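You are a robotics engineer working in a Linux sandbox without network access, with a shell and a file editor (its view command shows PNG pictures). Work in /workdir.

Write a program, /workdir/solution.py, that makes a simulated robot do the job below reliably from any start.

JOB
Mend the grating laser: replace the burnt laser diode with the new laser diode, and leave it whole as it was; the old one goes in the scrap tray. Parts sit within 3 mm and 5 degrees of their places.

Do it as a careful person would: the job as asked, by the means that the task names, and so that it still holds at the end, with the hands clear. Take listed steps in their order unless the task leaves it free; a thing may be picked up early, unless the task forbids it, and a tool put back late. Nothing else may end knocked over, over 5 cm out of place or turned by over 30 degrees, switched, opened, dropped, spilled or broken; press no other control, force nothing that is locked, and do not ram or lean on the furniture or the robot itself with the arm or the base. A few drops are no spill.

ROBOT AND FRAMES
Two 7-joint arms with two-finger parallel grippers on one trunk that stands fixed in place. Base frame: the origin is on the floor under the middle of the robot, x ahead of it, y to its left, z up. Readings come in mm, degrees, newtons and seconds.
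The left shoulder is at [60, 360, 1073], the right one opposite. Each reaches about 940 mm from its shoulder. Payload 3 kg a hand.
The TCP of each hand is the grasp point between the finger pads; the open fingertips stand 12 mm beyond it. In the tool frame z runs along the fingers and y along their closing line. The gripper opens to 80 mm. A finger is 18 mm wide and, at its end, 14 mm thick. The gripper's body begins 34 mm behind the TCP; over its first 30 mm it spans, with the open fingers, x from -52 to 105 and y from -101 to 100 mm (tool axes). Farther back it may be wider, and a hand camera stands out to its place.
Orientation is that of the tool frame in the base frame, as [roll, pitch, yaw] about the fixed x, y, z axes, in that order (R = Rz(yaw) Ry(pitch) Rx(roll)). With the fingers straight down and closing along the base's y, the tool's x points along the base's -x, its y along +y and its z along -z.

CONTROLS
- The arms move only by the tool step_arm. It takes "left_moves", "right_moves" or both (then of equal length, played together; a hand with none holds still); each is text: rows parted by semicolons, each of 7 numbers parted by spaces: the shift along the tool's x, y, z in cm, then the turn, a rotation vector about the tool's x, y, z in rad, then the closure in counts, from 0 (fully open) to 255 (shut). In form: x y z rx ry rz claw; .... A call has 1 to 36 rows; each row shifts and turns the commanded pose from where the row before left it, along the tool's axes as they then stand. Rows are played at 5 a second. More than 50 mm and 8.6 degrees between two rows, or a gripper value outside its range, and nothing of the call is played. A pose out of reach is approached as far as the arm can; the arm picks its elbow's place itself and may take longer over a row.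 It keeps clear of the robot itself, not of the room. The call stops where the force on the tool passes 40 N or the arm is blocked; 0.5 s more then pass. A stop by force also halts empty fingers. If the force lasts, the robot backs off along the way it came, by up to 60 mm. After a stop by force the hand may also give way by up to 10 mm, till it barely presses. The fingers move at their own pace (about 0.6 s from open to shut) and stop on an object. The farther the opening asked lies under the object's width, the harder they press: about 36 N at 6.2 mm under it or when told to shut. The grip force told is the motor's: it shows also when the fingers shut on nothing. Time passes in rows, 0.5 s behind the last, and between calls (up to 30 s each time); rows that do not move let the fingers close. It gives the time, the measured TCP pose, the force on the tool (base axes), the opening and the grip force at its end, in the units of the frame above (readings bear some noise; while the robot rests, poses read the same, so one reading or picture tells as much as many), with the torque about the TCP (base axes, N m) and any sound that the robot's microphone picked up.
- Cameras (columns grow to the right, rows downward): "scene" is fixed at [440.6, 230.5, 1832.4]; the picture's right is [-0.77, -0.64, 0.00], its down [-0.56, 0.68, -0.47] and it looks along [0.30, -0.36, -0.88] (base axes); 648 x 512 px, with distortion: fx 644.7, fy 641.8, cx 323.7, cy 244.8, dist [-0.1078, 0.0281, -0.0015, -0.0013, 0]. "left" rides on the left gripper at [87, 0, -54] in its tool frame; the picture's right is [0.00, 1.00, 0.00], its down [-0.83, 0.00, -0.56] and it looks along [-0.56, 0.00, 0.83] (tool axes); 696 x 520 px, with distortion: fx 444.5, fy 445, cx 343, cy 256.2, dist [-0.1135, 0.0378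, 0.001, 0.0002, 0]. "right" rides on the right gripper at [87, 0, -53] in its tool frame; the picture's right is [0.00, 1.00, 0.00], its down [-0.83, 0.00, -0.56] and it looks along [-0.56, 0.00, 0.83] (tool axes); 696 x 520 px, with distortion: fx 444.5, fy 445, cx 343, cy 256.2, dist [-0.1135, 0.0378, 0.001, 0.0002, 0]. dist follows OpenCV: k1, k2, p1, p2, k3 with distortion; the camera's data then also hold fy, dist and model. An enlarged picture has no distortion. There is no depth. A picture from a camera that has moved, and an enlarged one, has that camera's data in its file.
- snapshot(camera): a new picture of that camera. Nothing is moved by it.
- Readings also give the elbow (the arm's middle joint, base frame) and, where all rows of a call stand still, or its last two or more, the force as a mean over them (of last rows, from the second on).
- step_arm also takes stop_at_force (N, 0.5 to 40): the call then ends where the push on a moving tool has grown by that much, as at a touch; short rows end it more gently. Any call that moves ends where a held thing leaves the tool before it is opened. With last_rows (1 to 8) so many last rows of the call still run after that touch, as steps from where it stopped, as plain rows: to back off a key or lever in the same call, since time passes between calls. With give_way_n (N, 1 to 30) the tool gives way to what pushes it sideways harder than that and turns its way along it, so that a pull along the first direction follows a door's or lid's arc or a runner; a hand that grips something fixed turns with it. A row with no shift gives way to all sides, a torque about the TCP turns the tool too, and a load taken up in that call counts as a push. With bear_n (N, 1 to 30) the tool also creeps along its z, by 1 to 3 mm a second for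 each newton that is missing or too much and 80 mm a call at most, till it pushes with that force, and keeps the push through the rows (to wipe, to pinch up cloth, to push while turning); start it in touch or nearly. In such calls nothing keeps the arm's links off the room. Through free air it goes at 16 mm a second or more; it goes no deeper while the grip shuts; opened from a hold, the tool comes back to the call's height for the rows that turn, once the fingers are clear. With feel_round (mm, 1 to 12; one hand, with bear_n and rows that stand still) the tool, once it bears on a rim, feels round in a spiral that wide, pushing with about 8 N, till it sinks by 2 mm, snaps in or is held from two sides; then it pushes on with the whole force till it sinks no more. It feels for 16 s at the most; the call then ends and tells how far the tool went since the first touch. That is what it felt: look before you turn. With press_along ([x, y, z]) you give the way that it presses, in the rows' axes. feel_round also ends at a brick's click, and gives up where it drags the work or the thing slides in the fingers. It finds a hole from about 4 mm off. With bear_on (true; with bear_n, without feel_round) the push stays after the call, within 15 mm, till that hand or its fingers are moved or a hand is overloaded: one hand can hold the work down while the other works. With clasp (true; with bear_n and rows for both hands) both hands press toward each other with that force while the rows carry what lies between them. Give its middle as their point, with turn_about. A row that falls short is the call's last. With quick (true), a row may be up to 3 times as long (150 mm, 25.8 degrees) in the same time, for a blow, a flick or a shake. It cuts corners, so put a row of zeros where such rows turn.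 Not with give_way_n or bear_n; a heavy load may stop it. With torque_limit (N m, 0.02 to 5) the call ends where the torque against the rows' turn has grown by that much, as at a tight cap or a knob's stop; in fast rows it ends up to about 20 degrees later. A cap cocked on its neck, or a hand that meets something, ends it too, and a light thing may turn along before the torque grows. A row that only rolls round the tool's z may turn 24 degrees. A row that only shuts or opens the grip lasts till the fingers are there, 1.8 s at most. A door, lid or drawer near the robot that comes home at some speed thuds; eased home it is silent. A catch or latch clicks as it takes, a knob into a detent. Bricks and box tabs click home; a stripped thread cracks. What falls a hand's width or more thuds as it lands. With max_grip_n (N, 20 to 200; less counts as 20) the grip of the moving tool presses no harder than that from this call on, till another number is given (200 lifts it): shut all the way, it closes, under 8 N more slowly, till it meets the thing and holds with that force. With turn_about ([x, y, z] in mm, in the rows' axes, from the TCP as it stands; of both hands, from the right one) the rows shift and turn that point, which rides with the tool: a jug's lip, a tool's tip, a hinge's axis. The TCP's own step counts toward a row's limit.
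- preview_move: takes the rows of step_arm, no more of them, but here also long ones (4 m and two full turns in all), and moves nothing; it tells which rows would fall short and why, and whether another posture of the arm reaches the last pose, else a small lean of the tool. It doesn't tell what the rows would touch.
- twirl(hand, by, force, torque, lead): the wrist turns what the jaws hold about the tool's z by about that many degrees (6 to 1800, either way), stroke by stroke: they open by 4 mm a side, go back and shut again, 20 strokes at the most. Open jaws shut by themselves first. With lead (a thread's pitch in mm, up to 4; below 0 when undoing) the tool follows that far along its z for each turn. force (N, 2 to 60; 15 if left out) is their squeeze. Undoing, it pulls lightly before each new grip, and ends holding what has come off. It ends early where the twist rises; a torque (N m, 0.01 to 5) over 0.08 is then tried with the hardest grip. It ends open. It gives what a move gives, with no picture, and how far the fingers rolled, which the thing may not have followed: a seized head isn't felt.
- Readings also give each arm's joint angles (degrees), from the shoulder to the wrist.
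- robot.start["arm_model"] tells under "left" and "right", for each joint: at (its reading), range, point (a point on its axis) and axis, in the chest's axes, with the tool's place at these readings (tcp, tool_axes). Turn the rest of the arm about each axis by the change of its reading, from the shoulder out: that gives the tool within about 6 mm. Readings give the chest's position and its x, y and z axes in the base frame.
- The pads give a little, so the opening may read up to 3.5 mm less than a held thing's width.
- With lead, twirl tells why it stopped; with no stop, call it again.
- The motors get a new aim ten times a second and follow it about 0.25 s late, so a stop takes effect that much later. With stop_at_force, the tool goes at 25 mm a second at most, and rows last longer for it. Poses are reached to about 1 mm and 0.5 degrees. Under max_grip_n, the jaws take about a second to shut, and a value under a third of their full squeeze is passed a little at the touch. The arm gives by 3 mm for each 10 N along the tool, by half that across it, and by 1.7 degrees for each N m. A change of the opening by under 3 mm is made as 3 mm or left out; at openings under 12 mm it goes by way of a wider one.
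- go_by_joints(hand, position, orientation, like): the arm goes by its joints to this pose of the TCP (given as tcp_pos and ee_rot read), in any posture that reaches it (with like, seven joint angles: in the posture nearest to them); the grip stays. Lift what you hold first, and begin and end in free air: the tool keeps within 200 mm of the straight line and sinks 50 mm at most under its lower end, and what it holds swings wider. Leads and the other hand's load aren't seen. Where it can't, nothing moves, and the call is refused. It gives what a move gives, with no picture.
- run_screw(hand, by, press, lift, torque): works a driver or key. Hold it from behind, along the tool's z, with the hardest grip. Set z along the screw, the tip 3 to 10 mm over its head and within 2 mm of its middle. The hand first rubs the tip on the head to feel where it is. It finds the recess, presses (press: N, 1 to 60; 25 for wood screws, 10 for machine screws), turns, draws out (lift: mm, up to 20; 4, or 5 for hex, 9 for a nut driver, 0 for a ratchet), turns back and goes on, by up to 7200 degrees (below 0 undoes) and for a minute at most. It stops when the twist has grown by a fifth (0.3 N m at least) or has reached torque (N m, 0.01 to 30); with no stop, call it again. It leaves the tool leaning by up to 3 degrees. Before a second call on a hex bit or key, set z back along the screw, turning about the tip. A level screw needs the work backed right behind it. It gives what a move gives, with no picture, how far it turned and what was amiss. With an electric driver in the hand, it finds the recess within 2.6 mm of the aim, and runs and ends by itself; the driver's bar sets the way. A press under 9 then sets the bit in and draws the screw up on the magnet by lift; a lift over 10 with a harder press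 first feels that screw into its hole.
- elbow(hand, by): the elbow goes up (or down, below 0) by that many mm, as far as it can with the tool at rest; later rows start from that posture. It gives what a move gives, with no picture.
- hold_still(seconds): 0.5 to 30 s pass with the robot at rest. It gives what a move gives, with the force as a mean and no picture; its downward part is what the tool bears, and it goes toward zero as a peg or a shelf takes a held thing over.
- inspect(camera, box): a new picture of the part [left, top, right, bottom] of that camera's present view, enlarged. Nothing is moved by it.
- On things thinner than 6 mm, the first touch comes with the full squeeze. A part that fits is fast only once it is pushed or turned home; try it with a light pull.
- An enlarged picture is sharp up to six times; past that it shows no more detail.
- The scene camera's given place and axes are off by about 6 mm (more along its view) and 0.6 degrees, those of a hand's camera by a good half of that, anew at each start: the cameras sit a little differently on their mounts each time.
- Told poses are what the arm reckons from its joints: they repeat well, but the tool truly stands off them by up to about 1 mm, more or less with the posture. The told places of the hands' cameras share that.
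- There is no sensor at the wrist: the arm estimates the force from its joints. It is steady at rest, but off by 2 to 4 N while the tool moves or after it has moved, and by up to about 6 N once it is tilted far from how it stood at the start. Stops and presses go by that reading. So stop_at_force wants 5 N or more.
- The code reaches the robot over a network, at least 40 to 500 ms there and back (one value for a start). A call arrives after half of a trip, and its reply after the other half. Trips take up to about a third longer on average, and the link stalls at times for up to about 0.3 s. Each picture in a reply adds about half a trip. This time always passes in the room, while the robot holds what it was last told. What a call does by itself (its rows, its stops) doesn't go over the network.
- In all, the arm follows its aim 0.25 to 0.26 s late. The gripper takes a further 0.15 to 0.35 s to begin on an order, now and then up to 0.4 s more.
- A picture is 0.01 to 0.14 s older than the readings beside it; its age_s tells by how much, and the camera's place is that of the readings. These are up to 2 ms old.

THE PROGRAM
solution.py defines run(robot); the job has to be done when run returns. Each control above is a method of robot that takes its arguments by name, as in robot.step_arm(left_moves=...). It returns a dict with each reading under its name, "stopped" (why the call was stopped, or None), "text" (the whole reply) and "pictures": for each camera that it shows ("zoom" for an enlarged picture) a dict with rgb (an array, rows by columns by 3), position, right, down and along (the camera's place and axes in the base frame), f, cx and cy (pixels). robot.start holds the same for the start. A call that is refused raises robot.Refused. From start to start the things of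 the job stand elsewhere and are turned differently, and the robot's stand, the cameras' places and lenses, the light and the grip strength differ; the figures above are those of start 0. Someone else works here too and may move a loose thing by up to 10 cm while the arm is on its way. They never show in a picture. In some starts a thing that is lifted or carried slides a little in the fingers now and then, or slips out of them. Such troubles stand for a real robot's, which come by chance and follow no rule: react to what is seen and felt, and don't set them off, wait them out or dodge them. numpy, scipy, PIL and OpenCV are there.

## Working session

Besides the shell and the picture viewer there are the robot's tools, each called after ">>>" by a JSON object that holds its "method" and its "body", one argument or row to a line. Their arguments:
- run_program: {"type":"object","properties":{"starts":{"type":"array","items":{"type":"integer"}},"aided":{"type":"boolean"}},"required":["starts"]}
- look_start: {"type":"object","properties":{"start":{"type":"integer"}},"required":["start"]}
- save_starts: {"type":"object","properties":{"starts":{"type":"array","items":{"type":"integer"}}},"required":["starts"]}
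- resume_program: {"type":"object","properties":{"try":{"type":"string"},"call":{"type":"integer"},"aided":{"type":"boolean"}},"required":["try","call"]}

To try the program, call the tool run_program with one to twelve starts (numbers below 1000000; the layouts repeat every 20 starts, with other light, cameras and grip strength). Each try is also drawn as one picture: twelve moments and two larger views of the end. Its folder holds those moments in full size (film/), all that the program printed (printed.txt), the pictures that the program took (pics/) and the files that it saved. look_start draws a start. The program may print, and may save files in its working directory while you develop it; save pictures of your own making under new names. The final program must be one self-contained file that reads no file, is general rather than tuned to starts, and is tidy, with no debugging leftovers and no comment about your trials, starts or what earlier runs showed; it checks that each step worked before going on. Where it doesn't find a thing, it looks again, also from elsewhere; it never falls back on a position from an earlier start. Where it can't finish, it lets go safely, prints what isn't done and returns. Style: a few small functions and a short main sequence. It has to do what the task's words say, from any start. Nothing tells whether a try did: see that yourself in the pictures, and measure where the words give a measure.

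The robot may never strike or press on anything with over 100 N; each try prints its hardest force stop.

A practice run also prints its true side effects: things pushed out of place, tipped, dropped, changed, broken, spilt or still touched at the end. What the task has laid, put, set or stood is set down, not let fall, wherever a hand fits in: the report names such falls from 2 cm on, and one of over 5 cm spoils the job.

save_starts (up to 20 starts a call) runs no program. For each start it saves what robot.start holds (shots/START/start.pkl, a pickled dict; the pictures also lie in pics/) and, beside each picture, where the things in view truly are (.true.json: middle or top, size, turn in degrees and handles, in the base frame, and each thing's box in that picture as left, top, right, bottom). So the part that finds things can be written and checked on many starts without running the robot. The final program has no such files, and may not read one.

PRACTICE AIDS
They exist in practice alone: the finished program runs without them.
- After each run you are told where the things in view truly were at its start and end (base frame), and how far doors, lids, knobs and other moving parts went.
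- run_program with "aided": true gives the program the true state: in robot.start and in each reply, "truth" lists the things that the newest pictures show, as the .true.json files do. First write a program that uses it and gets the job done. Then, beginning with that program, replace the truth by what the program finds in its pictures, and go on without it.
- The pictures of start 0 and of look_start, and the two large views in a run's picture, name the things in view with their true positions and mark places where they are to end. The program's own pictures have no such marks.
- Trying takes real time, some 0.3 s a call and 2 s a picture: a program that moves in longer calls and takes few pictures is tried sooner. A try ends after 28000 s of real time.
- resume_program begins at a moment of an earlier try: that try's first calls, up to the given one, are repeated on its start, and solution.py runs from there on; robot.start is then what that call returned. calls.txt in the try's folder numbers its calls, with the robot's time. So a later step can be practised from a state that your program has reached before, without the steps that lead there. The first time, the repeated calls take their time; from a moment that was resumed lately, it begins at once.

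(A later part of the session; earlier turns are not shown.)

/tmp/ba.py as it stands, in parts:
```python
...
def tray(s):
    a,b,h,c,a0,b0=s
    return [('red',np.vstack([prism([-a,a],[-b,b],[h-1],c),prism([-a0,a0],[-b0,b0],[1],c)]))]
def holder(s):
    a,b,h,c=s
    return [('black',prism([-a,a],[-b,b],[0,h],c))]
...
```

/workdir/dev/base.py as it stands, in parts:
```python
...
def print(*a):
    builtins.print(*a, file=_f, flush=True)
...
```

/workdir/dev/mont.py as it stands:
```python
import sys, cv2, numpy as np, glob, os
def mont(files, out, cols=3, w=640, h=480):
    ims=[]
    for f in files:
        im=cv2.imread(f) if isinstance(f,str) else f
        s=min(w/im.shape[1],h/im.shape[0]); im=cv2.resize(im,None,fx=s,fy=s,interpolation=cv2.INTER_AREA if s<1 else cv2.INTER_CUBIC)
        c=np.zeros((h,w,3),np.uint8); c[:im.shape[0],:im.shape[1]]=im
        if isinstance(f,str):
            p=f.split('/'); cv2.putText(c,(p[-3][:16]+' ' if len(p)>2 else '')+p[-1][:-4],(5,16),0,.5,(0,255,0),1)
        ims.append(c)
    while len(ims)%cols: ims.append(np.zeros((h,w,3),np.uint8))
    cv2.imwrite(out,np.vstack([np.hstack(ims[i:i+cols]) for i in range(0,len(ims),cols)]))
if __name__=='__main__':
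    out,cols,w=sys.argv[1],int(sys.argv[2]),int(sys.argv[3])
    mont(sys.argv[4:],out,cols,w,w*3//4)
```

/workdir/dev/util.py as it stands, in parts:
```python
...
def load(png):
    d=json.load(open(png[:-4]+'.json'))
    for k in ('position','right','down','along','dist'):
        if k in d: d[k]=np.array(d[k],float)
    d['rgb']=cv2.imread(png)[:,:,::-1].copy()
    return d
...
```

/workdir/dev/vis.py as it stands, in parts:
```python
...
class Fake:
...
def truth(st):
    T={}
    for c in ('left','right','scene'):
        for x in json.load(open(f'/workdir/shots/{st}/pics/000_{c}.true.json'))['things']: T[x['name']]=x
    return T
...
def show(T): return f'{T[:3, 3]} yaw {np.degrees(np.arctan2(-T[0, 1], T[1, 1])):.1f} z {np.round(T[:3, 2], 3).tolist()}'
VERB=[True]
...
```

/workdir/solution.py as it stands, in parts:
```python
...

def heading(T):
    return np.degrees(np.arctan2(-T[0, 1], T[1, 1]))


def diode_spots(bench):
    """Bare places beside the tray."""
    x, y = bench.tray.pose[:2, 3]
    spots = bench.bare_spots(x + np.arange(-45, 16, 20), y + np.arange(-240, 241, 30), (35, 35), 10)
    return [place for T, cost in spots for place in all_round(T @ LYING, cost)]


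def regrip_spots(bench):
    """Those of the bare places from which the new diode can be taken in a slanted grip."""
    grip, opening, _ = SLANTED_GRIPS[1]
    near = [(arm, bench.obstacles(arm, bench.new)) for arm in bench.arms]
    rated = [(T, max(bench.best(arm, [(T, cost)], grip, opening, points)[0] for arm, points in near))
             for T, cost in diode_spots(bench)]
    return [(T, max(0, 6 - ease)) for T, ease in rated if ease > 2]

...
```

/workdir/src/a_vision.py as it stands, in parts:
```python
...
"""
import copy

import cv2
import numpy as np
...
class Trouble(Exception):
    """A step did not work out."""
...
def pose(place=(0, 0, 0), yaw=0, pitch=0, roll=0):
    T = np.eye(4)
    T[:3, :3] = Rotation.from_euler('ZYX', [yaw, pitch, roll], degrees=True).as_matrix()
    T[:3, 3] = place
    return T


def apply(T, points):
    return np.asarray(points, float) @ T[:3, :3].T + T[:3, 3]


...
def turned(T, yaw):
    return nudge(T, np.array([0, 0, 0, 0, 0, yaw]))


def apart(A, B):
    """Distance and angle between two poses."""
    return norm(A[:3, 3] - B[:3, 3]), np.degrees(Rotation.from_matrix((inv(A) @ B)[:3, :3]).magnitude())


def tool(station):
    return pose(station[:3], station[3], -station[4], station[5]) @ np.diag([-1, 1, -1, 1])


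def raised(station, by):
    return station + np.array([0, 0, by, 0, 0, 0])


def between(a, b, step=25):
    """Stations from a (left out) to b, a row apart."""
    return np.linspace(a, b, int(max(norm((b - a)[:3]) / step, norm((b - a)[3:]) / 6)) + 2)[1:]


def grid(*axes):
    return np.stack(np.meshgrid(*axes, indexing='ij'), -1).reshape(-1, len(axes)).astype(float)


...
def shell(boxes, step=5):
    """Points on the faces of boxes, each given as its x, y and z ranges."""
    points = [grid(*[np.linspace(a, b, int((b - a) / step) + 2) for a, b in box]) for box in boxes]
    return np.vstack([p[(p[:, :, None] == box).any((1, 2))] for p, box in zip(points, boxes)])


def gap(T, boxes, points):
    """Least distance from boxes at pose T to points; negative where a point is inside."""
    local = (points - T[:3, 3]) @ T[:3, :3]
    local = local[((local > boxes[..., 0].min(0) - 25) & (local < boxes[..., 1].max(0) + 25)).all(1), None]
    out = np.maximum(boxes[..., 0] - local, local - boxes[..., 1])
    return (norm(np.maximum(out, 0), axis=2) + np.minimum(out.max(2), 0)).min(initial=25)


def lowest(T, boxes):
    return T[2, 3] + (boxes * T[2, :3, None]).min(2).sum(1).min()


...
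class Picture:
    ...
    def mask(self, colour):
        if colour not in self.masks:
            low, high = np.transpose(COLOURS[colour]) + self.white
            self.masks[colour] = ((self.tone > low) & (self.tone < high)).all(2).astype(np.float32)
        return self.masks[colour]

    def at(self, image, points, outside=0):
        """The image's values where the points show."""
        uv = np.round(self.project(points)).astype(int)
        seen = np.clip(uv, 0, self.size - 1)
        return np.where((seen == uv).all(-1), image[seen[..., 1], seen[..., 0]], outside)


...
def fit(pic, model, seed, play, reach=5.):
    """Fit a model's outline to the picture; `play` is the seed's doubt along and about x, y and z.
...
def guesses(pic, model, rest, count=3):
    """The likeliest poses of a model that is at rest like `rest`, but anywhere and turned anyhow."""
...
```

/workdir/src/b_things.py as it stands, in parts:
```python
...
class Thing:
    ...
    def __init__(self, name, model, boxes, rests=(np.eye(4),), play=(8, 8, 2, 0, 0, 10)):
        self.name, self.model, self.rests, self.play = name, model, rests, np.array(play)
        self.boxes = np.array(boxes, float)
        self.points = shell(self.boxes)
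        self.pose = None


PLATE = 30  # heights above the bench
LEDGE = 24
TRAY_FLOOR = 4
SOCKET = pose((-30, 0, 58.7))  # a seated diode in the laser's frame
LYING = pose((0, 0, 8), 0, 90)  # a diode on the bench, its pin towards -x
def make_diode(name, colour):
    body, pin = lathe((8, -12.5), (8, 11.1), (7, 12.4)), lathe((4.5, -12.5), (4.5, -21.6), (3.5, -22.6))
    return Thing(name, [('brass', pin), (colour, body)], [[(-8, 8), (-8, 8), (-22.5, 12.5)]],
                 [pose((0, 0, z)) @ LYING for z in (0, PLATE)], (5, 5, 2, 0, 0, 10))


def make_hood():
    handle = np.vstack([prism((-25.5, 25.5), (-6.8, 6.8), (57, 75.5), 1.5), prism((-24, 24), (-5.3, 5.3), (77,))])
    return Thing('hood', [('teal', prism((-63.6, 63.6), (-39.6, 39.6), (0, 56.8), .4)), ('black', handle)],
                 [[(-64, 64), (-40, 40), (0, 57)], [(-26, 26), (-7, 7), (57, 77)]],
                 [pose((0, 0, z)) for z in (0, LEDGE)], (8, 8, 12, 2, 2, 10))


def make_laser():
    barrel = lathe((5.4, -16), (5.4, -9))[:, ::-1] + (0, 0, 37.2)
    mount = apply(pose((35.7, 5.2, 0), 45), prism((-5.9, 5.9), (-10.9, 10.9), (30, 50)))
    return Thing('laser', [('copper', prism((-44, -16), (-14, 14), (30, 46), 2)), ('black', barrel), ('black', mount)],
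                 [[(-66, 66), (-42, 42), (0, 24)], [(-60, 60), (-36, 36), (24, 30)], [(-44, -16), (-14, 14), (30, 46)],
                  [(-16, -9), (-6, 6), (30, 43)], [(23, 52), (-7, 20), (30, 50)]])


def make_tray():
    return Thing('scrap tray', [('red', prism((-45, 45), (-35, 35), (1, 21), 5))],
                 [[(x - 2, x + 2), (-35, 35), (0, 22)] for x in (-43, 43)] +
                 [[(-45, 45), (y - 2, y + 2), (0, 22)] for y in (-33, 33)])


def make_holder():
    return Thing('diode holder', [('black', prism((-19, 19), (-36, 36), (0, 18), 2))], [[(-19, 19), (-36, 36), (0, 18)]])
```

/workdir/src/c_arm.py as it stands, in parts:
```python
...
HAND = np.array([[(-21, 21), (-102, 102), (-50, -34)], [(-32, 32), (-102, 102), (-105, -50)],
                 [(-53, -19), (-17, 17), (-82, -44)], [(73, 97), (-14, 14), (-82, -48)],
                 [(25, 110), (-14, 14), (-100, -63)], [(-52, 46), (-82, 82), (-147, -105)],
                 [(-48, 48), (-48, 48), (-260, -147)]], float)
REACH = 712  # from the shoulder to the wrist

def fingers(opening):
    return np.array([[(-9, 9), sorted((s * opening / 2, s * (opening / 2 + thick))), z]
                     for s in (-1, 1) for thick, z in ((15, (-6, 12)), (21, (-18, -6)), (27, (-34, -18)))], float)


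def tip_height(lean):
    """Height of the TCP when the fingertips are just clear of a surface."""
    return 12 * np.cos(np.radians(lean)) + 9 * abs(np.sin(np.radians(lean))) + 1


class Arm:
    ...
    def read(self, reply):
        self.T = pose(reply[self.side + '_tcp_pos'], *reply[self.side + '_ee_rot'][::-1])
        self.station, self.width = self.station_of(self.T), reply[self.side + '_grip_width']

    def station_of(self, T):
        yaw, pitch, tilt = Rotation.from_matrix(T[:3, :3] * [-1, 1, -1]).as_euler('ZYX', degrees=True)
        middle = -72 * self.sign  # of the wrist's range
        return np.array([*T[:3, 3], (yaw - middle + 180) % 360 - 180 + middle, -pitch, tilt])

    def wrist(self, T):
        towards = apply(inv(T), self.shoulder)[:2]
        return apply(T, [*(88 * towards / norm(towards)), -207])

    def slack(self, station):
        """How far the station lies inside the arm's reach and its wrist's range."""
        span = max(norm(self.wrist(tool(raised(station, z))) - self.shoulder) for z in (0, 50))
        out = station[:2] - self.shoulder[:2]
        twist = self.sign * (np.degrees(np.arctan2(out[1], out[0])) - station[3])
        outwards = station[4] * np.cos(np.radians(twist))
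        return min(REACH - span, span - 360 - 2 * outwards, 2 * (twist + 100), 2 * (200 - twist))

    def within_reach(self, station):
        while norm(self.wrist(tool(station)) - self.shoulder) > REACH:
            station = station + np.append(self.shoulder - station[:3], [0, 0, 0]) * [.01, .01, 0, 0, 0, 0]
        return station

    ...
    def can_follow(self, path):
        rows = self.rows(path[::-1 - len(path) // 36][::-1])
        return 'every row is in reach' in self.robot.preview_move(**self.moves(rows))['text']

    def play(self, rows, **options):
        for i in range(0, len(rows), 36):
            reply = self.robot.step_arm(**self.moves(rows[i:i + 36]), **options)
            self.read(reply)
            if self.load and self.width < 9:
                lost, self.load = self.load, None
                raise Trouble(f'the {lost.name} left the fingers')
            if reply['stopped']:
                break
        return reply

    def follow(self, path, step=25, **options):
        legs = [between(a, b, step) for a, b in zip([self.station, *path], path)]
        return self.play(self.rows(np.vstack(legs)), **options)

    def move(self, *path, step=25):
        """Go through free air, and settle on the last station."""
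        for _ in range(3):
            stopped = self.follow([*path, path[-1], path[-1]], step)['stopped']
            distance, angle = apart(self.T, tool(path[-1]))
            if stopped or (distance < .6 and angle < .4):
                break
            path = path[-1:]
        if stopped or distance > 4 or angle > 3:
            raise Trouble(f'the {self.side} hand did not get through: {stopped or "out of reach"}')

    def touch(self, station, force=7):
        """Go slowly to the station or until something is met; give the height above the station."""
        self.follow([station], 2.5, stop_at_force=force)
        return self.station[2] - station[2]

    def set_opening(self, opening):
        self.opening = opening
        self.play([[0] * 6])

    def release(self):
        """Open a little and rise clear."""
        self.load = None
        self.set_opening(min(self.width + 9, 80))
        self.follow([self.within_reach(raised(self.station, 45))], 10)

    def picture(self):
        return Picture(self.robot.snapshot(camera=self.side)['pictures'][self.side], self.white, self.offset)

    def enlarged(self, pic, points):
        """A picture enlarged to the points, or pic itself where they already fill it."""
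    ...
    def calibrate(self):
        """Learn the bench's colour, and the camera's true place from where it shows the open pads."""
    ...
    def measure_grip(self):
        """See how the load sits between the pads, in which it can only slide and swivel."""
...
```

View /tmp/m.png

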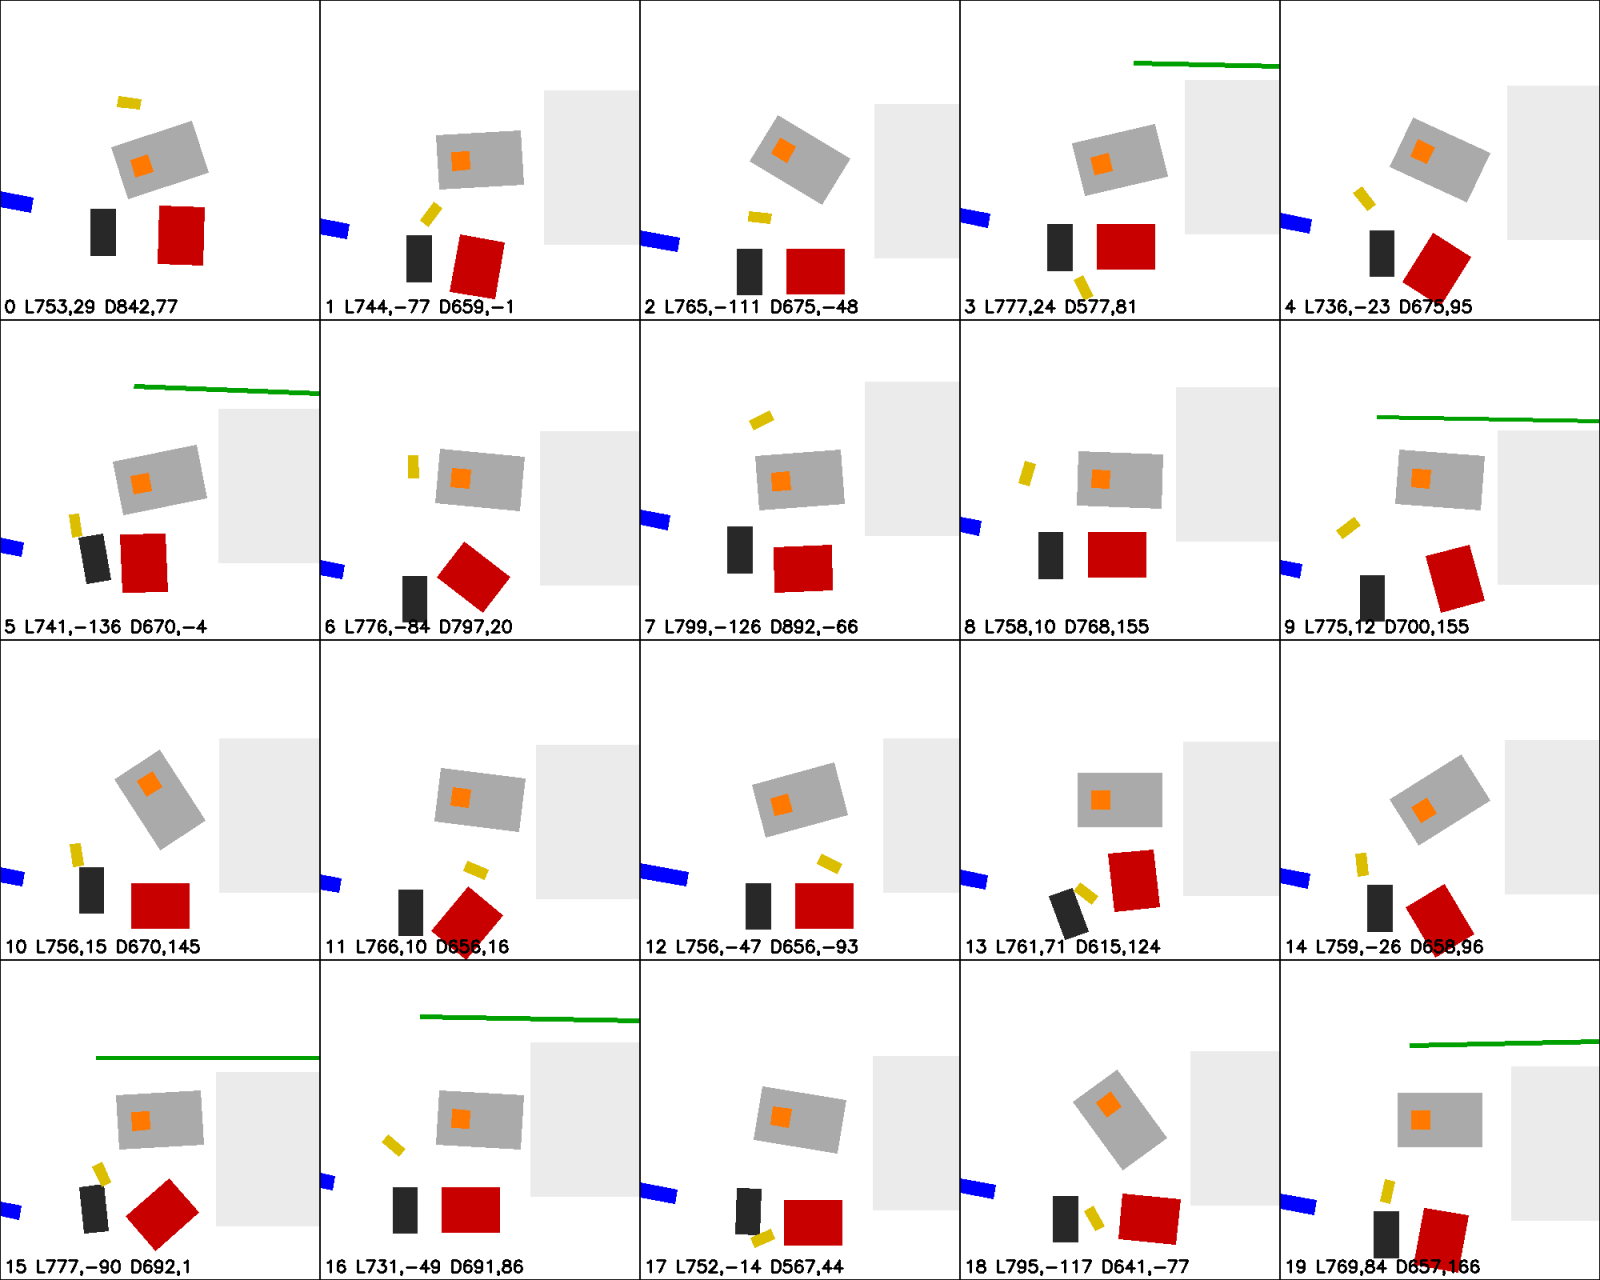

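```bash
cd /workdir; cp -r src /tmp/src_v1; python3 - <<'E'
import re
def sub(f,a,b):
    s=open(f).read(); assert s.count(a)==1,(f,a,s.count(a)); open(f,'w').write(s.replace(a,b))
A='src/a_vision.py'; C='src/c_arm.py'; D='src/d_bench.py'; B='src/b_things.py'
sub(A,'import copy\n','import copy\nfrom itertools import product\n')
sub(A,'''def apart(A, B):''','''def heading(T):
    return np.degrees(np.arctan2(-T[0, 1], T[1, 1]))


def upright(T):
    return T[2, 2] > .9


def level(T):
    """The pose in which a thing comes to rest: upright if it nearly is, else on its side."""
    return pose(T[:3, 3], heading(T)) if upright(T) else pose(T[:3, 3], np.degrees(np.arctan2(T[1, 2], T[0, 2])), 90)


def near(A, B, distance, angle=180):
    return all(np.less_equal(apart(A, B), (distance, angle)))


def apart(A, B):''')
sub(C,'''def tip_height(lean):
    """Height of the TCP when the fingertips are just clear of a surface."""
    return 12 * np.cos(np.radians(lean)) + 9 * abs(np.sin(np.radians(lean))) + 1
''','''def hand_points(T, opening):
    return apply(T, np.vstack([shell(HAND, 10), shell(fingers(opening))]))


def on_tips(station, opening):
    """The tool's pose when the fingertips, not the TCP, are at the station's height."""
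    return tool(raised(station, station[2] - lowest(tool(station), fingers(opening))))
''')
sub(C,'REACH = 712','REACH = 716')
sub(C,'''    def move(self, *path, step=25):
        """Go through free air, and settle on the last station."""
        for _ in range(3):
            stopped = self.follow([*path, path[-1], path[-1]], step)['stopped']
            distance, angle = apart(self.T, tool(path[-1]))
            if stopped or (distance < .6 and angle < .4):
                break
            path = path[-1:]
        if stopped or distance > 4 or angle > 3:
            raise Trouble(f'the {self.side} hand did not get through: {stopped or "out of reach"}')
''','''    def move(self, *path, step=25):
        """Go through free air, and settle on the last station."""
        for _ in range(3):
            stopped = self.follow([*path, path[-1], path[-1]], step)['stopped']
            if stopped or near(self.T, tool(path[-1]), 2.5, 1.5):
                break
            path = path[-1:]
        if stopped or not near(self.T, tool(path[-1]), 5, 3):
            raise Trouble(f'the {self.side} hand did not get through: {stopped or "out of reach"}')

    def lift(self, by, step=10):
        self.move(self.within_reach(raised(self.station, by)), step=step)

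    def press(self, force, **options):
        return self.play([[0] * 6] * 8, bear_n=force, press_along=list(-self.T[2, :3]), **options)
''')
sub(C,'''        self.load = None
        self.set_opening(min(self.width + 9, 80))
        self.follow([self.within_reach(raised(self.station, 45))], 10)
''','''        if self.load:
            self.load.pose, self.load = self.T @ self.grip, None
        self.set_opening(min(self.width + 9, 80))
        self.lift(45)
''')
sub(C,'''                lost, self.load = self.load, None
''','''                lost, self.load = self.load, None
                lost.pose = None
''')
sub(B,'''        self.pose = None
''','''        self.pose = None

    def bulk(self):
        return apply(self.pose, self.points)
''')
E
cat > src/d_bench.py <<'E'


# ---------------------------------------------------------------- the bench: looking and planning

class Bench:
    """What is known of the work, and the two arms."""

    def __init__(self, robot):
        self.arms = [Arm(robot, 'right'), Arm(robot, 'left')]
        self.hood, self.laser, self.tray, self.holder = make_hood(), make_laser(), make_tray(), make_holder()
        self.burnt, self.new = make_diode('burnt diode', 'black'), make_diode('new diode', 'brass')
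        self.things = [self.hood, self.laser, self.tray, self.holder, self.burnt, self.new]
        self.centre = np.array([700., 0, 870])  # where to look first; corrected once the hood is seen
        self.views, self.clutter = [], np.zeros((0, 3))
        self.seat = None  # where the hand found the hood, relative to the laser as the watcher sees it
        self.watcher = None
        self.tried = []

    @property
    def height(self):
        return self.centre[2]

    def other(self, arm):
        return self.arms[arm is self.arms[0]]

    def known(self, *skip):
        return [thing for thing in self.things if thing.pose is not None and thing not in skip]

    def lookout(self, arm, overhead=False):
        offset = (-90, 60 * arm.sign, 260, -15 * arm.sign, 0) if overhead else (-210, 230 * arm.sign, 330, -42 * arm.sign, 8)
        return arm.within_reach(np.array([*(self.centre + offset[:3]), *offset[3:], 0]))

    def park(self, *arms):
        for arm in arms or sorted(self.arms, key=lambda a: -a.station[2]):
            if not near(arm.T, tool(self.lookout(arm)), 6, 3):
                self.travel(arm, self.lookout(arm), 80)

    def look(self, arm, thing, pic=None):
        """Find the thing with this arm's camera from where it is; where it was last is tried first."""
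        pic = pic or arm.picture()
        reach = max(4, np.ptp(thing.points) / 12)

        def confirmed(seeds, least):
            seen = []
            for share, T in sorted((fit(pic, thing.model, S, thing.play, reach) for S in seeds), key=lambda f: -f[0]):
                if share > .25 and len(seen) < 3 and not any(near(T, S, 3, 20) for S in seen):
                    seen.append(T)
                    close = arm.enlarged(pic, apply(T, np.vstack([points for _, points in thing.model])))
                    rough_share = share #D
                    share, T = fit(close, thing.model, T, thing.play, 3)
                    note('look', arm.side, thing.name, f'{rough_share:.2f} {share:.2f}', show(T), shot=(close, thing, T)) #D
                    if share > least:
                        if thing is self.hood and thing.pose is not None and not near(T, thing.pose, np.inf, 90):
                            T = T @ pose(yaw=180)
                        thing.pose = T
                        return True
            note('look', arm.side, thing.name, 'NOT SEEN', least, shot=(pic, thing, None)) #D
            return False

        anywhere = (T for rest in thing.rests for T in guesses(pic, thing.model, pose((0, 0, self.height)) @ rest))
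        return thing.pose is not None and confirmed([level(thing.pose)], .45) or confirmed(anywhere, .52)

    def search(self, thing, arms=None):
        """Find the thing from the lookouts, else from overhead; give the arm that saw it."""
        for overhead, arm in product((False, True), arms or self.arms):
            self.park()
            if overhead:
                self.travel(arm, self.lookout(arm, True), 80)
            if self.look(arm, thing):
                return arm
        raise Trouble(f'the {thing.name} is nowhere to be seen')

    def backdrop(self):
        """Keep-out slope behind the work, where the leaflet leans."""
        foot = 15 + max([self.centre[0] + 100] + [thing.bulk()[:, 0].max() for thing in self.known(self.hood)])
        y, z = grid(np.arange(-500, 500, 12), np.arange(0, 270, 12)).T
        return np.stack([foot + .7 * z, self.centre[1] + y, self.height + z], 1)

    def obstacles(self, arm, *skip):
        """Points of everything that this arm's hand must keep clear of."""
        other = self.other(arm)
        return np.vstack([self.clutter, self.backdrop(), hand_points(other.T, other.width)] +
                         [thing.bulk() for thing in self.known(arm.load, *skip)])

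    def room(self, arm, station, opening, points, load=None, grip=None):
        """Least clearance of the hand and its load at a station. The fingers get by with less."""
        T, tips = tool(station), fingers(opening)
        rooms = [gap(T, HAND, points), lowest(T, HAND) - self.height,
                 2 * gap(T, tips, points[points[:, 2] > lowest(T, tips)]) + 1,
                 norm(points - arm.wrist(T), axis=1).min() - 60, arm.wrist(T)[2] - 60 - self.height]
        if load:
            rooms.append(gap(T @ grip, load.boxes, points[points[:, 2] > lowest(T @ grip, load.boxes)]) + 3)
        return min(rooms)

    def best(self, arm, places, grip, opening, points, load=None):
        """Of places, given as (pose, cost), the easiest for a thing in this grip: (ease, station, pose).
        Ease is the clearance, up to 14 mm, less the cost; a place without clearance never wins."""
        found = (-99, None, None)
        for T, cost in places:
            station = arm.station_of(T @ inv(grip))
            cost += norm((station - arm.station)[:4]) / 500
            room = min(arm.slack(station) / 2, 14)
            if room > 0 and room - cost > found[0] and abs(station[5]) < 20:
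                room = min(room, self.room(arm, station, opening, points, load, grip))
                if room > 0 and room - cost > found[0]:
                    found = room - cost, station, T
        return found

    def plan(self, thing, grips, goals, least, helper=None):
        """The easiest way (arm, grip, opening, station) to take a thing so that it can be put on one
        of the goals, or None. Grips are (pose, opening, cost); `helper` is an arm and its station to be."""
        takes = []
        for arm in [self.other(helper[0])] if helper else self.arms:
            points = self.obstacles(arm, thing)
            if helper:
                points = np.vstack([points, hand_points(tool(helper[1]), 0)])
            for grip, opening, cost in grips:
                ease, station, _ = self.best(arm, facings(thing, opening), grip, opening, points)
                if ease > least:
                    cost += 4 * sum(a is arm and norm(s - station) < 12 for a, s in self.tried)
                    takes.append((ease - cost, cost, arm, grip, opening, station))
        top, way = -99, None
        for ease, cost, arm, grip, opening, station in sorted(takes, key=lambda t: -t[0]):
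            if ease > top:
                later = self.best(arm, goals, grip, opening, self.obstacles(arm, thing, self.seat_of(thing)), thing)[0]
                ease = min(ease, later - cost)
                if later > least and ease > top and arm.can_follow(self.route(arm, raised(station, 50), 80) + [station]):
                    top, way = ease, (arm, grip, opening, station)
        if way: note('way', thing.name, way[0].side, f'{top:.1f}', way[3], way[2], len(takes)) #D
        return way

    def seat_of(self, thing):
        """What the thing is meant to touch, and so no obstacle to it."""
        return None if thing is self.burnt else self.laser

    def route(self, arm, goal, opening):
        """The lowest clear way to a station: up, across and down."""
        points = self.obstacles(arm)
        for rise in range(0, 241, 15):
            top = min(arm.station[2], goal[2]) + rise
            ends = [raised(s, max(top - s[2], 0)) for s in (arm.station, goal)]
            path = [arm.within_reach(s) for s in (ends[0], *between(*ends))]
            if all(lowest(tool(s), fingers(opening)) > self.height + 15 and
                   self.room(arm, s, opening, points, arm.load, arm.grip) > 14 and
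                   (not arm.load or lowest(tool(s) @ arm.grip, arm.load.boxes) > self.height + 15) for s in path):
                break
        return path + [goal]

    def travel(self, arm, goal, opening=None):
        path = self.route(arm, goal, opening or arm.width)
        if opening not in (None, arm.opening):
            arm.move(path[0])
            arm.opening = opening
        arm.move(*path)

    def roughness(self, T, radius):
        """How far from bare the bench looks round T, in the view that shows it best."""
        points = apply(T, grid(*[np.linspace(-r, r, 25) for r in radius], [0]))
        return min(pic.at(edges, points, 9).max() for pic, edges in self.views)

    def bare_spots(self, xs, ys, radius, count):
        spots = [pose((x, y, self.height)) for x, y in grid(xs, ys)]
        return sorted(((T, 40 * self.roughness(T, radius)) for T in spots), key=lambda s: s[1])[:count]
E
cat > src/e_job.py <<'E'


# ---------------------------------------------------------------- grips and places

def grip_on(rest, tips, opening, cost):
    """The grip (pose, opening, cost) that a hand gets on a thing at `rest` with its fingertips at `tips`."""
    return inv(on_tips(np.array(tips, float), opening)) @ rest, opening, cost


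HOOD_GRIPS = [grip_on(np.eye(4), (0, 0, 60, yaw, lean, 0), 32, abs(lean) / 20)
              for yaw, lean in product((0, 180), (-40, -30, -15, 0, 15, 25, 32))]
# Slanted grips serve both a lying and an upright diode; flat ones take a lying diode by its sides or its ends.
SLANTED_GRIPS = [grip_on(LYING, (5, 0, 1.5, 0, -lean, 0), 25, abs(lean - 46) / 4) for lean in (40, 46, 52)]
FLAT_GRIPS = [grip_on(LYING, (x, 0, 1.5 - abs(tilt) / 8, yaw, lean, tilt), 25, abs(x) / 3 + abs(lean) / 20 + abs(tilt) / 3)
              for x, yaw, lean, tilt in product((0, -7, 7), (0, 180), (-45, -30, -15, 0, 15, 26), (0, -8, 8))]
FLAT_GRIPS += [grip_on(LYING, (-5, y, z, yaw, lean, 0), 44, 2 + abs(y) / 3 + z / 2 + abs(lean) / 20)
               for y, z, yaw, lean in product((0, -5, 5), (1.5, 4.5), (90, 270), (-45, -35, -27, -20, -12, 0, 15, 26))]


def all_round(T, cost=0):
    return [(turned(T, yaw), cost) for yaw in range(0, 360, 15)]


def facings(thing, opening):
    """Poses as which a thing may be taken: a lying diode lines up as the fingers close."""
    if thing.name == 'hood':
        return [(thing.pose, 0)]
    if upright(thing.pose):
        return all_round(thing.pose)
    return [(turned(thing.pose, yaw), abs(yaw) / 5) for yaw in np.array([0, -1, 1]) * (15 if opening < 30 else 8)]


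def hood_spots(bench):
    x, y = bench.laser.pose[:2, 3]
    spots = bench.bare_spots(x + np.arange(-45, 16, 15), y + np.outer((-1, 1), (210, 230, 250)).ravel(), (55, 75), 6)
    return [(T @ pose(yaw=heading(bench.hood.pose) + yaw), cost + abs(yaw) / 20) for T, cost in spots for yaw in (0, -25, 25)]


def diode_spots(bench):
    """Bare places beside the tray."""
    x, y = bench.tray.pose[:2, 3]
    spots = bench.bare_spots(x + np.arange(-45, 16, 20), y + np.arange(-240, 241, 30), (35, 35), 10)
    return [place for T, cost in spots for place in all_round(T @ LYING, cost)]


def regrip_spots(bench):
    """Those of the bare places from which the new diode can be taken in a slanted grip."""
    grip, opening, _ = SLANTED_GRIPS[1]
    around = [(arm, bench.obstacles(arm, bench.new)) for arm in bench.arms]
    rated = [(T, max(bench.best(arm, [(T, cost)], grip, opening, points)[0] for arm, points in around))
             for T, cost in diode_spots(bench)]
    return [(T, max(0, 8 - ease)) for T, ease in rated if ease > 2]


def tray_spots(bench):
    return [place for x, (pitch, z) in product((0, -12, 12), ((90, 8), (65, 14)))
            for place in all_round(bench.tray.pose @ pose((x, 0, TRAY_FLOOR + z), 0, pitch), (90 - pitch) / 6)]


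def socket_spots(bench):
    return all_round(bench.laser.pose @ SOCKET)


def holds(bench):
    """Ways (arm, station) to press on the laser's plate with shut fingertips, the easiest first."""
    found = []
    for arm in bench.arms:
        points = bench.obstacles(arm)
        for (x, y), yaw, lean in product(((-57, 0), (-54, -25), (8, -23), (14, -22), (4, 26)), range(0, 360, 15), (-55, -45, 30, 40)):
            T = bench.laser.pose @ on_tips(np.array([x, y, PLATE, yaw, lean, 0.]), 0)
            towards = (bench.burnt.pose - T)[:2, 3]
            cost = (abs(y) + max(x, 0)) / 12 + 3 - 4 * T[:2, 2] @ towards / norm(towards)
            ease, station, _ = bench.best(arm, [(T, cost)], np.eye(4), 0, points)
            if ease + cost > 7:
                found.append((ease, arm, station))
    note('holds', len(found), [f'{f[1].side[0]} {f[0]:.1f}' for f in sorted(found, key=lambda f: -f[0])[:4]]) #D
    return [way[1:] for way in sorted(found, key=lambda f: -f[0])]


# ---------------------------------------------------------------- handling

def approach(bench, thing, *wishes):
    """Bring a hand over the thing as last seen from close by; None where no grip suits."""
    for _ in range(4):
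        way = bench.plan(thing, *wishes)
        if not way:
            return None
        arm, grip, opening, station = way
        bench.park(bench.other(arm))
        bench.travel(arm, raised(station, 60), 80)
        before = thing.pose
        if not bench.look(arm, thing):
            bench.tried.append((arm, station))
            bench.search(thing)
        elif near(before, thing.pose, 8, 10):
            station = arm.station_of(thing.pose @ inv(before) @ tool(station))
            return arm, grip, opening, station
    raise Trouble(f'the {thing.name} does not stay where it was seen')


def take(bench, thing, grips, goals, least=-9, helper=None):
    """Close a hand on the thing in a grip that suits one of the goals; give the arm, or None."""
    way = approach(bench, thing, grips, goals, least, helper)
    if not way:
        return None
    arm, grip, opening, station = way
    arm.set_opening(opening)
    arm.move(raised(station, 22))
    short = arm.touch(station)
    if short < 3.5:
        arm.set_opening(0)
    note('take', thing.name, f'short {short:.1f} width {arm.width}') #D
    if short >= 3.5 or not 10 < arm.width < opening - 4:
        bench.tried.append((arm, station))
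        arm.release()
        raise Trouble(f'the fingers missed the {thing.name}')
    arm.load, arm.grip = thing, pose((station - arm.station)[:3] @ arm.T[:3, :3] * (1, 0, 1)) @ grip
    return arm


def carry(bench, arm, goals, above):
    """Bring the load over the easiest goal, see how it sits in the hand, and give that goal."""
    points = bench.obstacles(arm, bench.seat_of(arm.load))
    ease, station, goal = bench.best(arm, goals, arm.grip, arm.width + 9, points, arm.load)
    note('carry', arm.load.name, f'{ease:.1f}', station) #D
    if goal is None:
        raise Trouble(f'there is no room to put the {arm.load.name}')
    bench.travel(arm, raised(station, above))
    arm.measure_grip()
    return goal


def lay(bench, arm, goals):
    """Set the load down on one of the goals and let go."""
    goal = carry(bench, arm, goals, 30)
    station = arm.station_of(goal @ inv(arm.grip))
    arm.move(raised(station, 9))
    short = arm.touch(raised(station, -7), 6) - 7
    note('lay', arm.load.name, f'short {short:.1f}') #D
    if abs(short) > 6:
        raise Trouble(f'the {arm.load.name} finds no footing there')
    arm.release()


def pull_out(bench, arm, helper, hold):
    """Draw the diode out of its socket while the other hand holds the laser down."""
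    bench.travel(helper, raised(hold, 45), 0)
    helper.move(raised(hold, 12))
    short = helper.touch(raised(hold, -8)) - 8
    note('hold', helper.side, hold, f'short {short:.1f}') #D
    if abs(short) > 5:
        raise Trouble('the fingertips missed the laser')
    helper.press(26, bear_on=True)
    arm.lift(26, 2.5)
    helper.lift(45)
    bench.park(helper)


def sink(arm, seat, force):
    """Lower the load into its seat, feeling for it where it lands on the rim; give what is left to go."""
    station = arm.station_of(seat @ inv(arm.grip))
    arm.move(raised(station, 15))
    arm.move(raised(station, 13))
    short = arm.touch(raised(station, -3), 6) - 3
    note('sink', arm.load.name, f'short {short:.1f}', arm.station - station) #D
    if short > 2:
        reply = arm.press(force, feel_round=4)
        note('felt', arm.station - station, reply['text'][:300].replace('\n', ' ')) #D
    return arm.station[2] - station[2]


# ---------------------------------------------------------------- the job

def survey(bench):
    """finding the laser and the scrap tray"""
    bench.park()
    for arm in bench.arms:
        arm.calibrate()
    bench.search(bench.hood)
    bench.laser.pose = level(bench.hood.pose) @ pose((0, 0, -LEDGE))
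    bench.centre = bench.laser.pose[:3, 3] - (50, 0, 0)
    bench.park()
    cells = bench.centre + grid(range(-300, 300, 6), range(-500, 500, 6), [12])
    for arm in bench.arms:
        pic = arm.picture()
        smooth = cv2.GaussianBlur(pic.tone, (0, 0), 1.5)
        bench.views.append((pic, norm(cv2.morphologyEx(smooth, cv2.MORPH_GRADIENT, np.ones((3, 3))), axis=2)))
        bench.clutter = np.vstack([bench.clutter, cells[pic.at(pic.mask('blue'), cells) > 0] + (0, 0, 12)])
        for thing in (bench.tray, bench.holder, bench.new):
            if thing.pose is None:
                bench.look(arm, thing, pic)
    if bench.tray.pose is None:
        bench.search(bench.tray)


def open_laser(bench):
    """taking the hood off"""
    hood, laser = bench.hood, bench.laser
    bench.search(hood)
    if near(hood.pose, laser.pose, 150):
        spots = hood_spots(bench)
        arm = take(bench, hood, HOOD_GRIPS, spots)
        if not arm:
            raise Trouble('the hood is out of reach')
        arm.measure_grip()
        if bench.seat is None:
            bench.seat = level(arm.T @ arm.grip)
        arm.lift(12, 3)
        arm.lift(48)
        lay(bench, arm, spots)
    bench.watcher = bench.search(laser)
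    bench.seat = inv(laser.pose) @ bench.seat
    bench.burnt.pose = laser.pose @ SOCKET
    note('seat', show(bench.seat)) #D


def in_tray(bench, diode):
    return (np.abs(apply(inv(bench.tray.pose), diode.pose[:3, 3])) < (42, 32, 24)).all()


def scrap_burnt_diode(bench):
    """putting the burnt diode in the scrap tray"""
    diode = bench.burnt
    for thing in (bench.laser, bench.tray, diode):
        bench.search(thing)
    if in_tray(bench, diode):
        return
    if near(diode.pose, bench.laser.pose @ SOCKET, 10):
        arm = None
        for helper in holds(bench)[:40]:
            arm = take(bench, diode, SLANTED_GRIPS, tray_spots(bench), 5, helper)
            if arm:
                pull_out(bench, arm, *helper)
                break
    else:
        arm = take(bench, diode, FLAT_GRIPS, tray_spots(bench))
    if not arm:
        raise Trouble('the burnt diode is out of reach')
    lay(bench, arm, tray_spots(bench))
    for thing in (bench.tray, diode):
        if not bench.look(arm, thing):
            bench.search(thing)
    if not in_tray(bench, diode):
        raise Trouble('the burnt diode is not in the tray')


def take_new_diode(bench):
    """Take the new diode in a slanted grip, laying it on a better place first where need be."""
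    arm = take(bench, bench.new, SLANTED_GRIPS, socket_spots(bench), 4)
    if not arm:
        spots = regrip_spots(bench)
        arm = take(bench, bench.new, FLAT_GRIPS, spots)
        if arm:
            arm.lift(20)
            lay(bench, arm, spots)
            arm = take(bench, bench.new, SLANTED_GRIPS, socket_spots(bench))
    if not arm:
        raise Trouble('the new diode is out of reach')
    arm.lift(20)
    return arm


def seated(bench):
    offset = apply(inv(bench.laser.pose @ SOCKET), bench.new.pose[:3, 3])
    note('seated', offset) #D
    return upright(bench.new.pose) and norm(offset[:2]) < 4 and offset[2] < 2.5


def fit_new_diode(bench):
    """fitting the new diode"""
    diode, laser = bench.new, bench.laser
    bench.search(diode, [bench.search(laser)] + bench.arms)
    if seated(bench):
        return
    arm = take_new_diode(bench)
    socket = inv(laser.pose) @ carry(bench, arm, socket_spots(bench), 45)
    if not bench.look(arm, laser):
        raise Trouble('the socket is not seen')
    if sink(arm, laser.pose @ socket, 28) > 4:
        raise Trouble('the new diode does not go in')
    arm.release()
    if not (bench.look(arm, laser) and bench.look(arm, diode) and seated(bench)):
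        raise Trouble('the new diode is not home')


def close_laser(bench):
    """putting the hood back"""
    hood, laser = bench.hood, bench.laser
    bench.search(hood)
    if not near(hood.pose, laser.pose, 100):
        bench.search(laser, [bench.watcher] + bench.arms)
    seat = laser.pose @ bench.seat
    arm = take(bench, hood, HOOD_GRIPS, [(seat, 0)])
    if not arm:
        raise Trouble('the hood is out of reach')
    arm.lift(20)
    carry(bench, arm, [(seat, 0)], 62)
    arm.move(raised(arm.station_of(seat @ inv(arm.grip)), 62))
    if sink(arm, seat, 10) > 2.5:
        raise Trouble('the hood does not go down')
    arm.release()
    if not bench.look(arm, hood):
        bench.search(hood)
    note('closed', show(inv(seat) @ hood.pose)) #D
    if not near(hood.pose, seat, 5, 3):
        raise Trouble('the hood sits askew')


def run(robot):
    bench = Bench(robot)
    for step in (survey, open_laser, scrap_burnt_diode, fit_new_diode, close_laser):
        note('STEP', step.__name__) #D
        step(bench)
    bench.park()
E
cat > dev/offplan.py <<'E'
exec(open('/workdir/dev/vis.py').read())
np.set_printoptions(precision=0)
VERB[0]=False
def place(arm,st,w=80):
    arm.station=np.array(st,float); arm.T=tool(st); arm.width=w
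def setup(st):
    rb=Fake(st); b=Bench(rb); Tr=truth(st); P=lambda n,z:pose([*Tr[n]['centre'][:2],z],Tr[n]['yaw']) if n in Tr else None
    b.laser.pose=P('grating laser',870); b.hood.pose=b.laser.pose@pose((0,0,24)); b.tray.pose=P('scrap tray',870); b.holder.pose=P('diode holder',870)
    b.centre=b.laser.pose[:3,3]-(50,0,0)
    for a in b.arms: place(a,b.lookout(a))
    ly=b.laser.pose[1,3]
    b.roughness=lambda T,r: 0.02 if T[1,3]<ly-100 else .3
    if 'ball driver' in Tr:
        b.clutter=apply(P('ball driver',870),shell([[(-85,-15),(-11,11),(20,24)]]))
    return b,Tr
LAST={}
def note(*a,shot=None): LAST[a[0]]=a
def desc(w): return 'NONE' if not w else f'{w[0].side[0]} e{LAST["way"][3]} y{w[3][3]:.0f} l{w[3][4]:.0f} t{w[3][5]:.0f} o{w[2]}'
if __name__=='__main__':
  for st in map(int,sys.argv[1:]) if sys.argv[1:] else range(20):
    t=time.time(); b,Tr=setup(st); d=Tr['new laser diode']
    D=[pose([*d['centre'][:2],870],d['yaw']+e)@LYING@pose((0,0,5)) for e in (90,-90)]; b.new.pose=D[0]
    spots=hood_spots(b); w=b.plan(b.hood,HOOD_GRIPS,spots,-9); out=f'{st:2} hood {desc(w)}'
    b.hood.pose=b.best(w[0],spots,w[1],30,b.obstacles(w[0],b.hood),b.hood)[2] if w else spots[0][0]
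    b.burnt.pose=b.laser.pose@SOCKET; w=None
    for i,h in enumerate(holds(b)[:40]):
        w=b.plan(b.burnt,SLANTED_GRIPS,tray_spots(b),5,h)
        if w: out+=f' | burnt {desc(w)} hold#{i}/{LAST["holds"][1]} {LAST["holds"][2][0]} y{h[1][3]:.0f} l{h[1][4]:.0f} {apply(inv(b.laser.pose),h[1][:3])[:2]}'; break
    else: out+=f' | NO PULL {LAST["holds"]}'
    b.burnt.pose=None
    for T in D:
        b.new.pose=T; w=b.plan(b.new,SLANTED_GRIPS,socket_spots(b),4)
        if w: out+=f' | direct {desc(w)}'
        else:
            sp=regrip_spots(b); w=b.plan(b.new,FLAT_GRIPS,sp,-9); out+=f' | stage {desc(w)}'
    print(out,f'{time.time()-t:.0f}s',flush=True)
E
export OMP_NUM_THREADS=1 OPENBLAS_NUM_THREADS=1; (python3 dev/offplan.py 0 1 2 3 4 5 6 7 8 9 > /tmp/o1 2>&1 & python3 dev/offplan.py 10 11 12 13 14 15 16 17 18 19 > /tmp/o2 2>&1; wait); cat /tmp/o1 /tmp/o2
```

```text
 0 hood l e10.5 y-72 l32 t-0 o32 | burnt l e7.3 y-87 l50 t0 o25 hold#3/17 l 7.3 y78 l30 [ 4. 26.] | stage l e2.6 y-179 l-20 t0 o44 | stage l e2.7 y-179 l-20 t0 o44 3s
 1 hood r e12.5 y93 l-0 t0 o32 | burnt l e9.8 y-72 l44 t0 o25 hold#4/28 l 7.6 y123 l30 [  8. -23.] | stage r e12.7 y143 l-0 t0 o25 | stage r e12.7 y-37 l-0 t0 o25 5s
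 2 hood r e12.5 y59 l-0 t0 o32 | burnt l e9.1 y-91 l50 t0 o25 hold#4/26 l 7.6 y89 l30 [  8. -23.] | direct r e5.8 y84 l-40 t-0 o25 | stage r e10.0 y84 l0 t-8 o25 3s
 3 hood l e9.2 y-77 l32 t-0 o32 | burnt l e9.8 y-107 l44 t0 o25 hold#0/22 r 7.5 y43 l40 [  8. -23.] | stage l e10.3 y14 l-0 t0 o25 | direct l e11.7 y-151 l-40 t0 o25 3s
 4 hood r e12.5 y65 l-0 t0 o32 | burnt l e9.8 y-85 l44 t-0 o25 hold#4/28 l 7.6 y95 l30 [  8. -23.] | direct l e3.1 y38 l-40 t-0 o25 | stage r e9.9 y128 l-0 t0 o44 3s
 5 hood r e12.5 y101 l-0 t0 o32 | burnt l e5.1 y-64 l44 t0 o25 hold#1/19 r 7.5 y131 l30 [  8. -23.] | stage r e11.0 y8 l-0 t0 o25 | stage r e11.8 y8 l15 t-0 o25 5s
 6 hood r e11.8 y85 l15 t-0 o32 | burnt l e9.1 y-65 l50 t-0 o25 hold#4/26 l 7.6 y115 l30 [  8. -23.] | stage l e5.9 y-14 l15 t-8 o25 | stage l e3.7 y-194 l-15 t8 o25 4s
 7 hood r e11.3 y94 l25 t0 o32 | burnt l e9.8 y-71 l44 t-0 o25 hold#3/18 r 6.4 y109 l30 [  8. -23.] | stage r e-3.8 y209 l-27 t0 o44 | stage r e-3.8 y209 l-27 t0 o44 2s
 8 hood r e11.3 y88 l25 t0 o32 | burnt l e9.8 y-77 l44 t0 o25 hold#2/19 l 7.3 y118 l30 [  8. -23.] | direct l e11.6 y-197 l-40 t0 o25 | stage l e9.4 y-32 l15 t0 o25 3s
 9 hood r e11.3 y86 l25 t0 o32 | burnt l e3.6 y-109 l38 t0 o25 hold#6/25 l 7.6 y56 l30 [ 4. 26.] | stage l e12.3 y-53 l-0 t0 o25 | stage l e12.0 y-53 l-0 t0 o25 4s
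10 hood r e11.8 y33 l15 t0 o32 | burnt l e5.5 y-102 l44 t0 o25 hold#15/22 r 7.6 y78 l30 [  8. -23.] | stage l e12.3 y-173 l-0 t0 o25 | stage l e12.3 y7 l-0 t0 o25 6s
11 hood r e11.3 y83 l25 t-0 o32 | burnt l e9.9 y-82 l44 t0 o25 hold#6/29 l 7.6 y113 l30 [  8. -23.] | stage r e9.9 y-22 l-0 t0 o44 | stage r e9.9 y-22 l-0 t0 o44 5s
12 hood r e11.8 y105 l15 t0 o32 | burnt l e9.8 y-105 l44 t0 o25 hold#0/24 r 7.5 y45 l40 [  8. -23.] | stage r e8.8 y-19 l-0 t0 o44 | stage r e8.8 y-19 l-0 t0 o44 5s
13 hood l e10.5 y-90 l32 t0 o32 | burnt l e3.9 y-105 l38 t0 o25 hold#10/18 l 7.3 y60 l30 [ 4. 26.] | stage l e3.3 y-45 l-0 t0 o44 | stage l e3.3 y-45 l15 t0 o44 7s
14 hood r e9.6 y122 l-40 t0 o32 | burnt l e6.6 y-88 l50 t-0 o25 hold#0/20 r 7.5 y62 l40 [  8. -23.] | stage r e12.7 y7 l-0 t0 o25 | stage r e12.7 y187 l-0 t0 o25 5s
15 hood r e11.8 y93 l15 t0 o32 | burnt l e9.8 y-72 l44 t0 o25 hold#1/19 l 6.6 y123 l30 [  8. -23.] | stage r e7.7 y10 l-0 t0 o25 | stage r e10.0 y10 l-0 t0 o25 5s
16 hood r e12.5 y87 l-0 t0 o32 | burnt l e9.8 y-78 l44 t-0 o25 hold#4/29 l 7.6 y117 l30 [  8. -23.] | stage l e11.3 y-130 l15 t0 o25 | direct l e3.2 y65 l-40 t-0 o25 3s
17 hood r e11.8 y81 l15 t0 o32 | burnt l e9.8 y-84 l44 t0 o25 hold#4/28 l 7.6 y111 l30 [  8. -23.] | stage l e-5.9 y31 l-20 t0 o44 | stage l e0.4 y-82 l-0 t0 o25 5s
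18 hood r e11.8 y36 l15 t0 o32 | NO PULL ('holds', 24, ['r 7.6', 'l 7.6', 'r 7.3', 'l 7.3']) | stage r e7.1 y111 l-0 t0 o44 | stage r e7.1 y111 l-0 t0 o44 6s
19 hood l e10.5 y-90 l32 t0 o32 | burnt l e3.9 y-105 l38 t0 o25 hold#20/28 r 7.5 y60 l30 [ 4. 26.] | stage l e12.3 y-12 l-0 t0 o25 | stage l e12.3 y-192 l-0 t0 o25 6s
```

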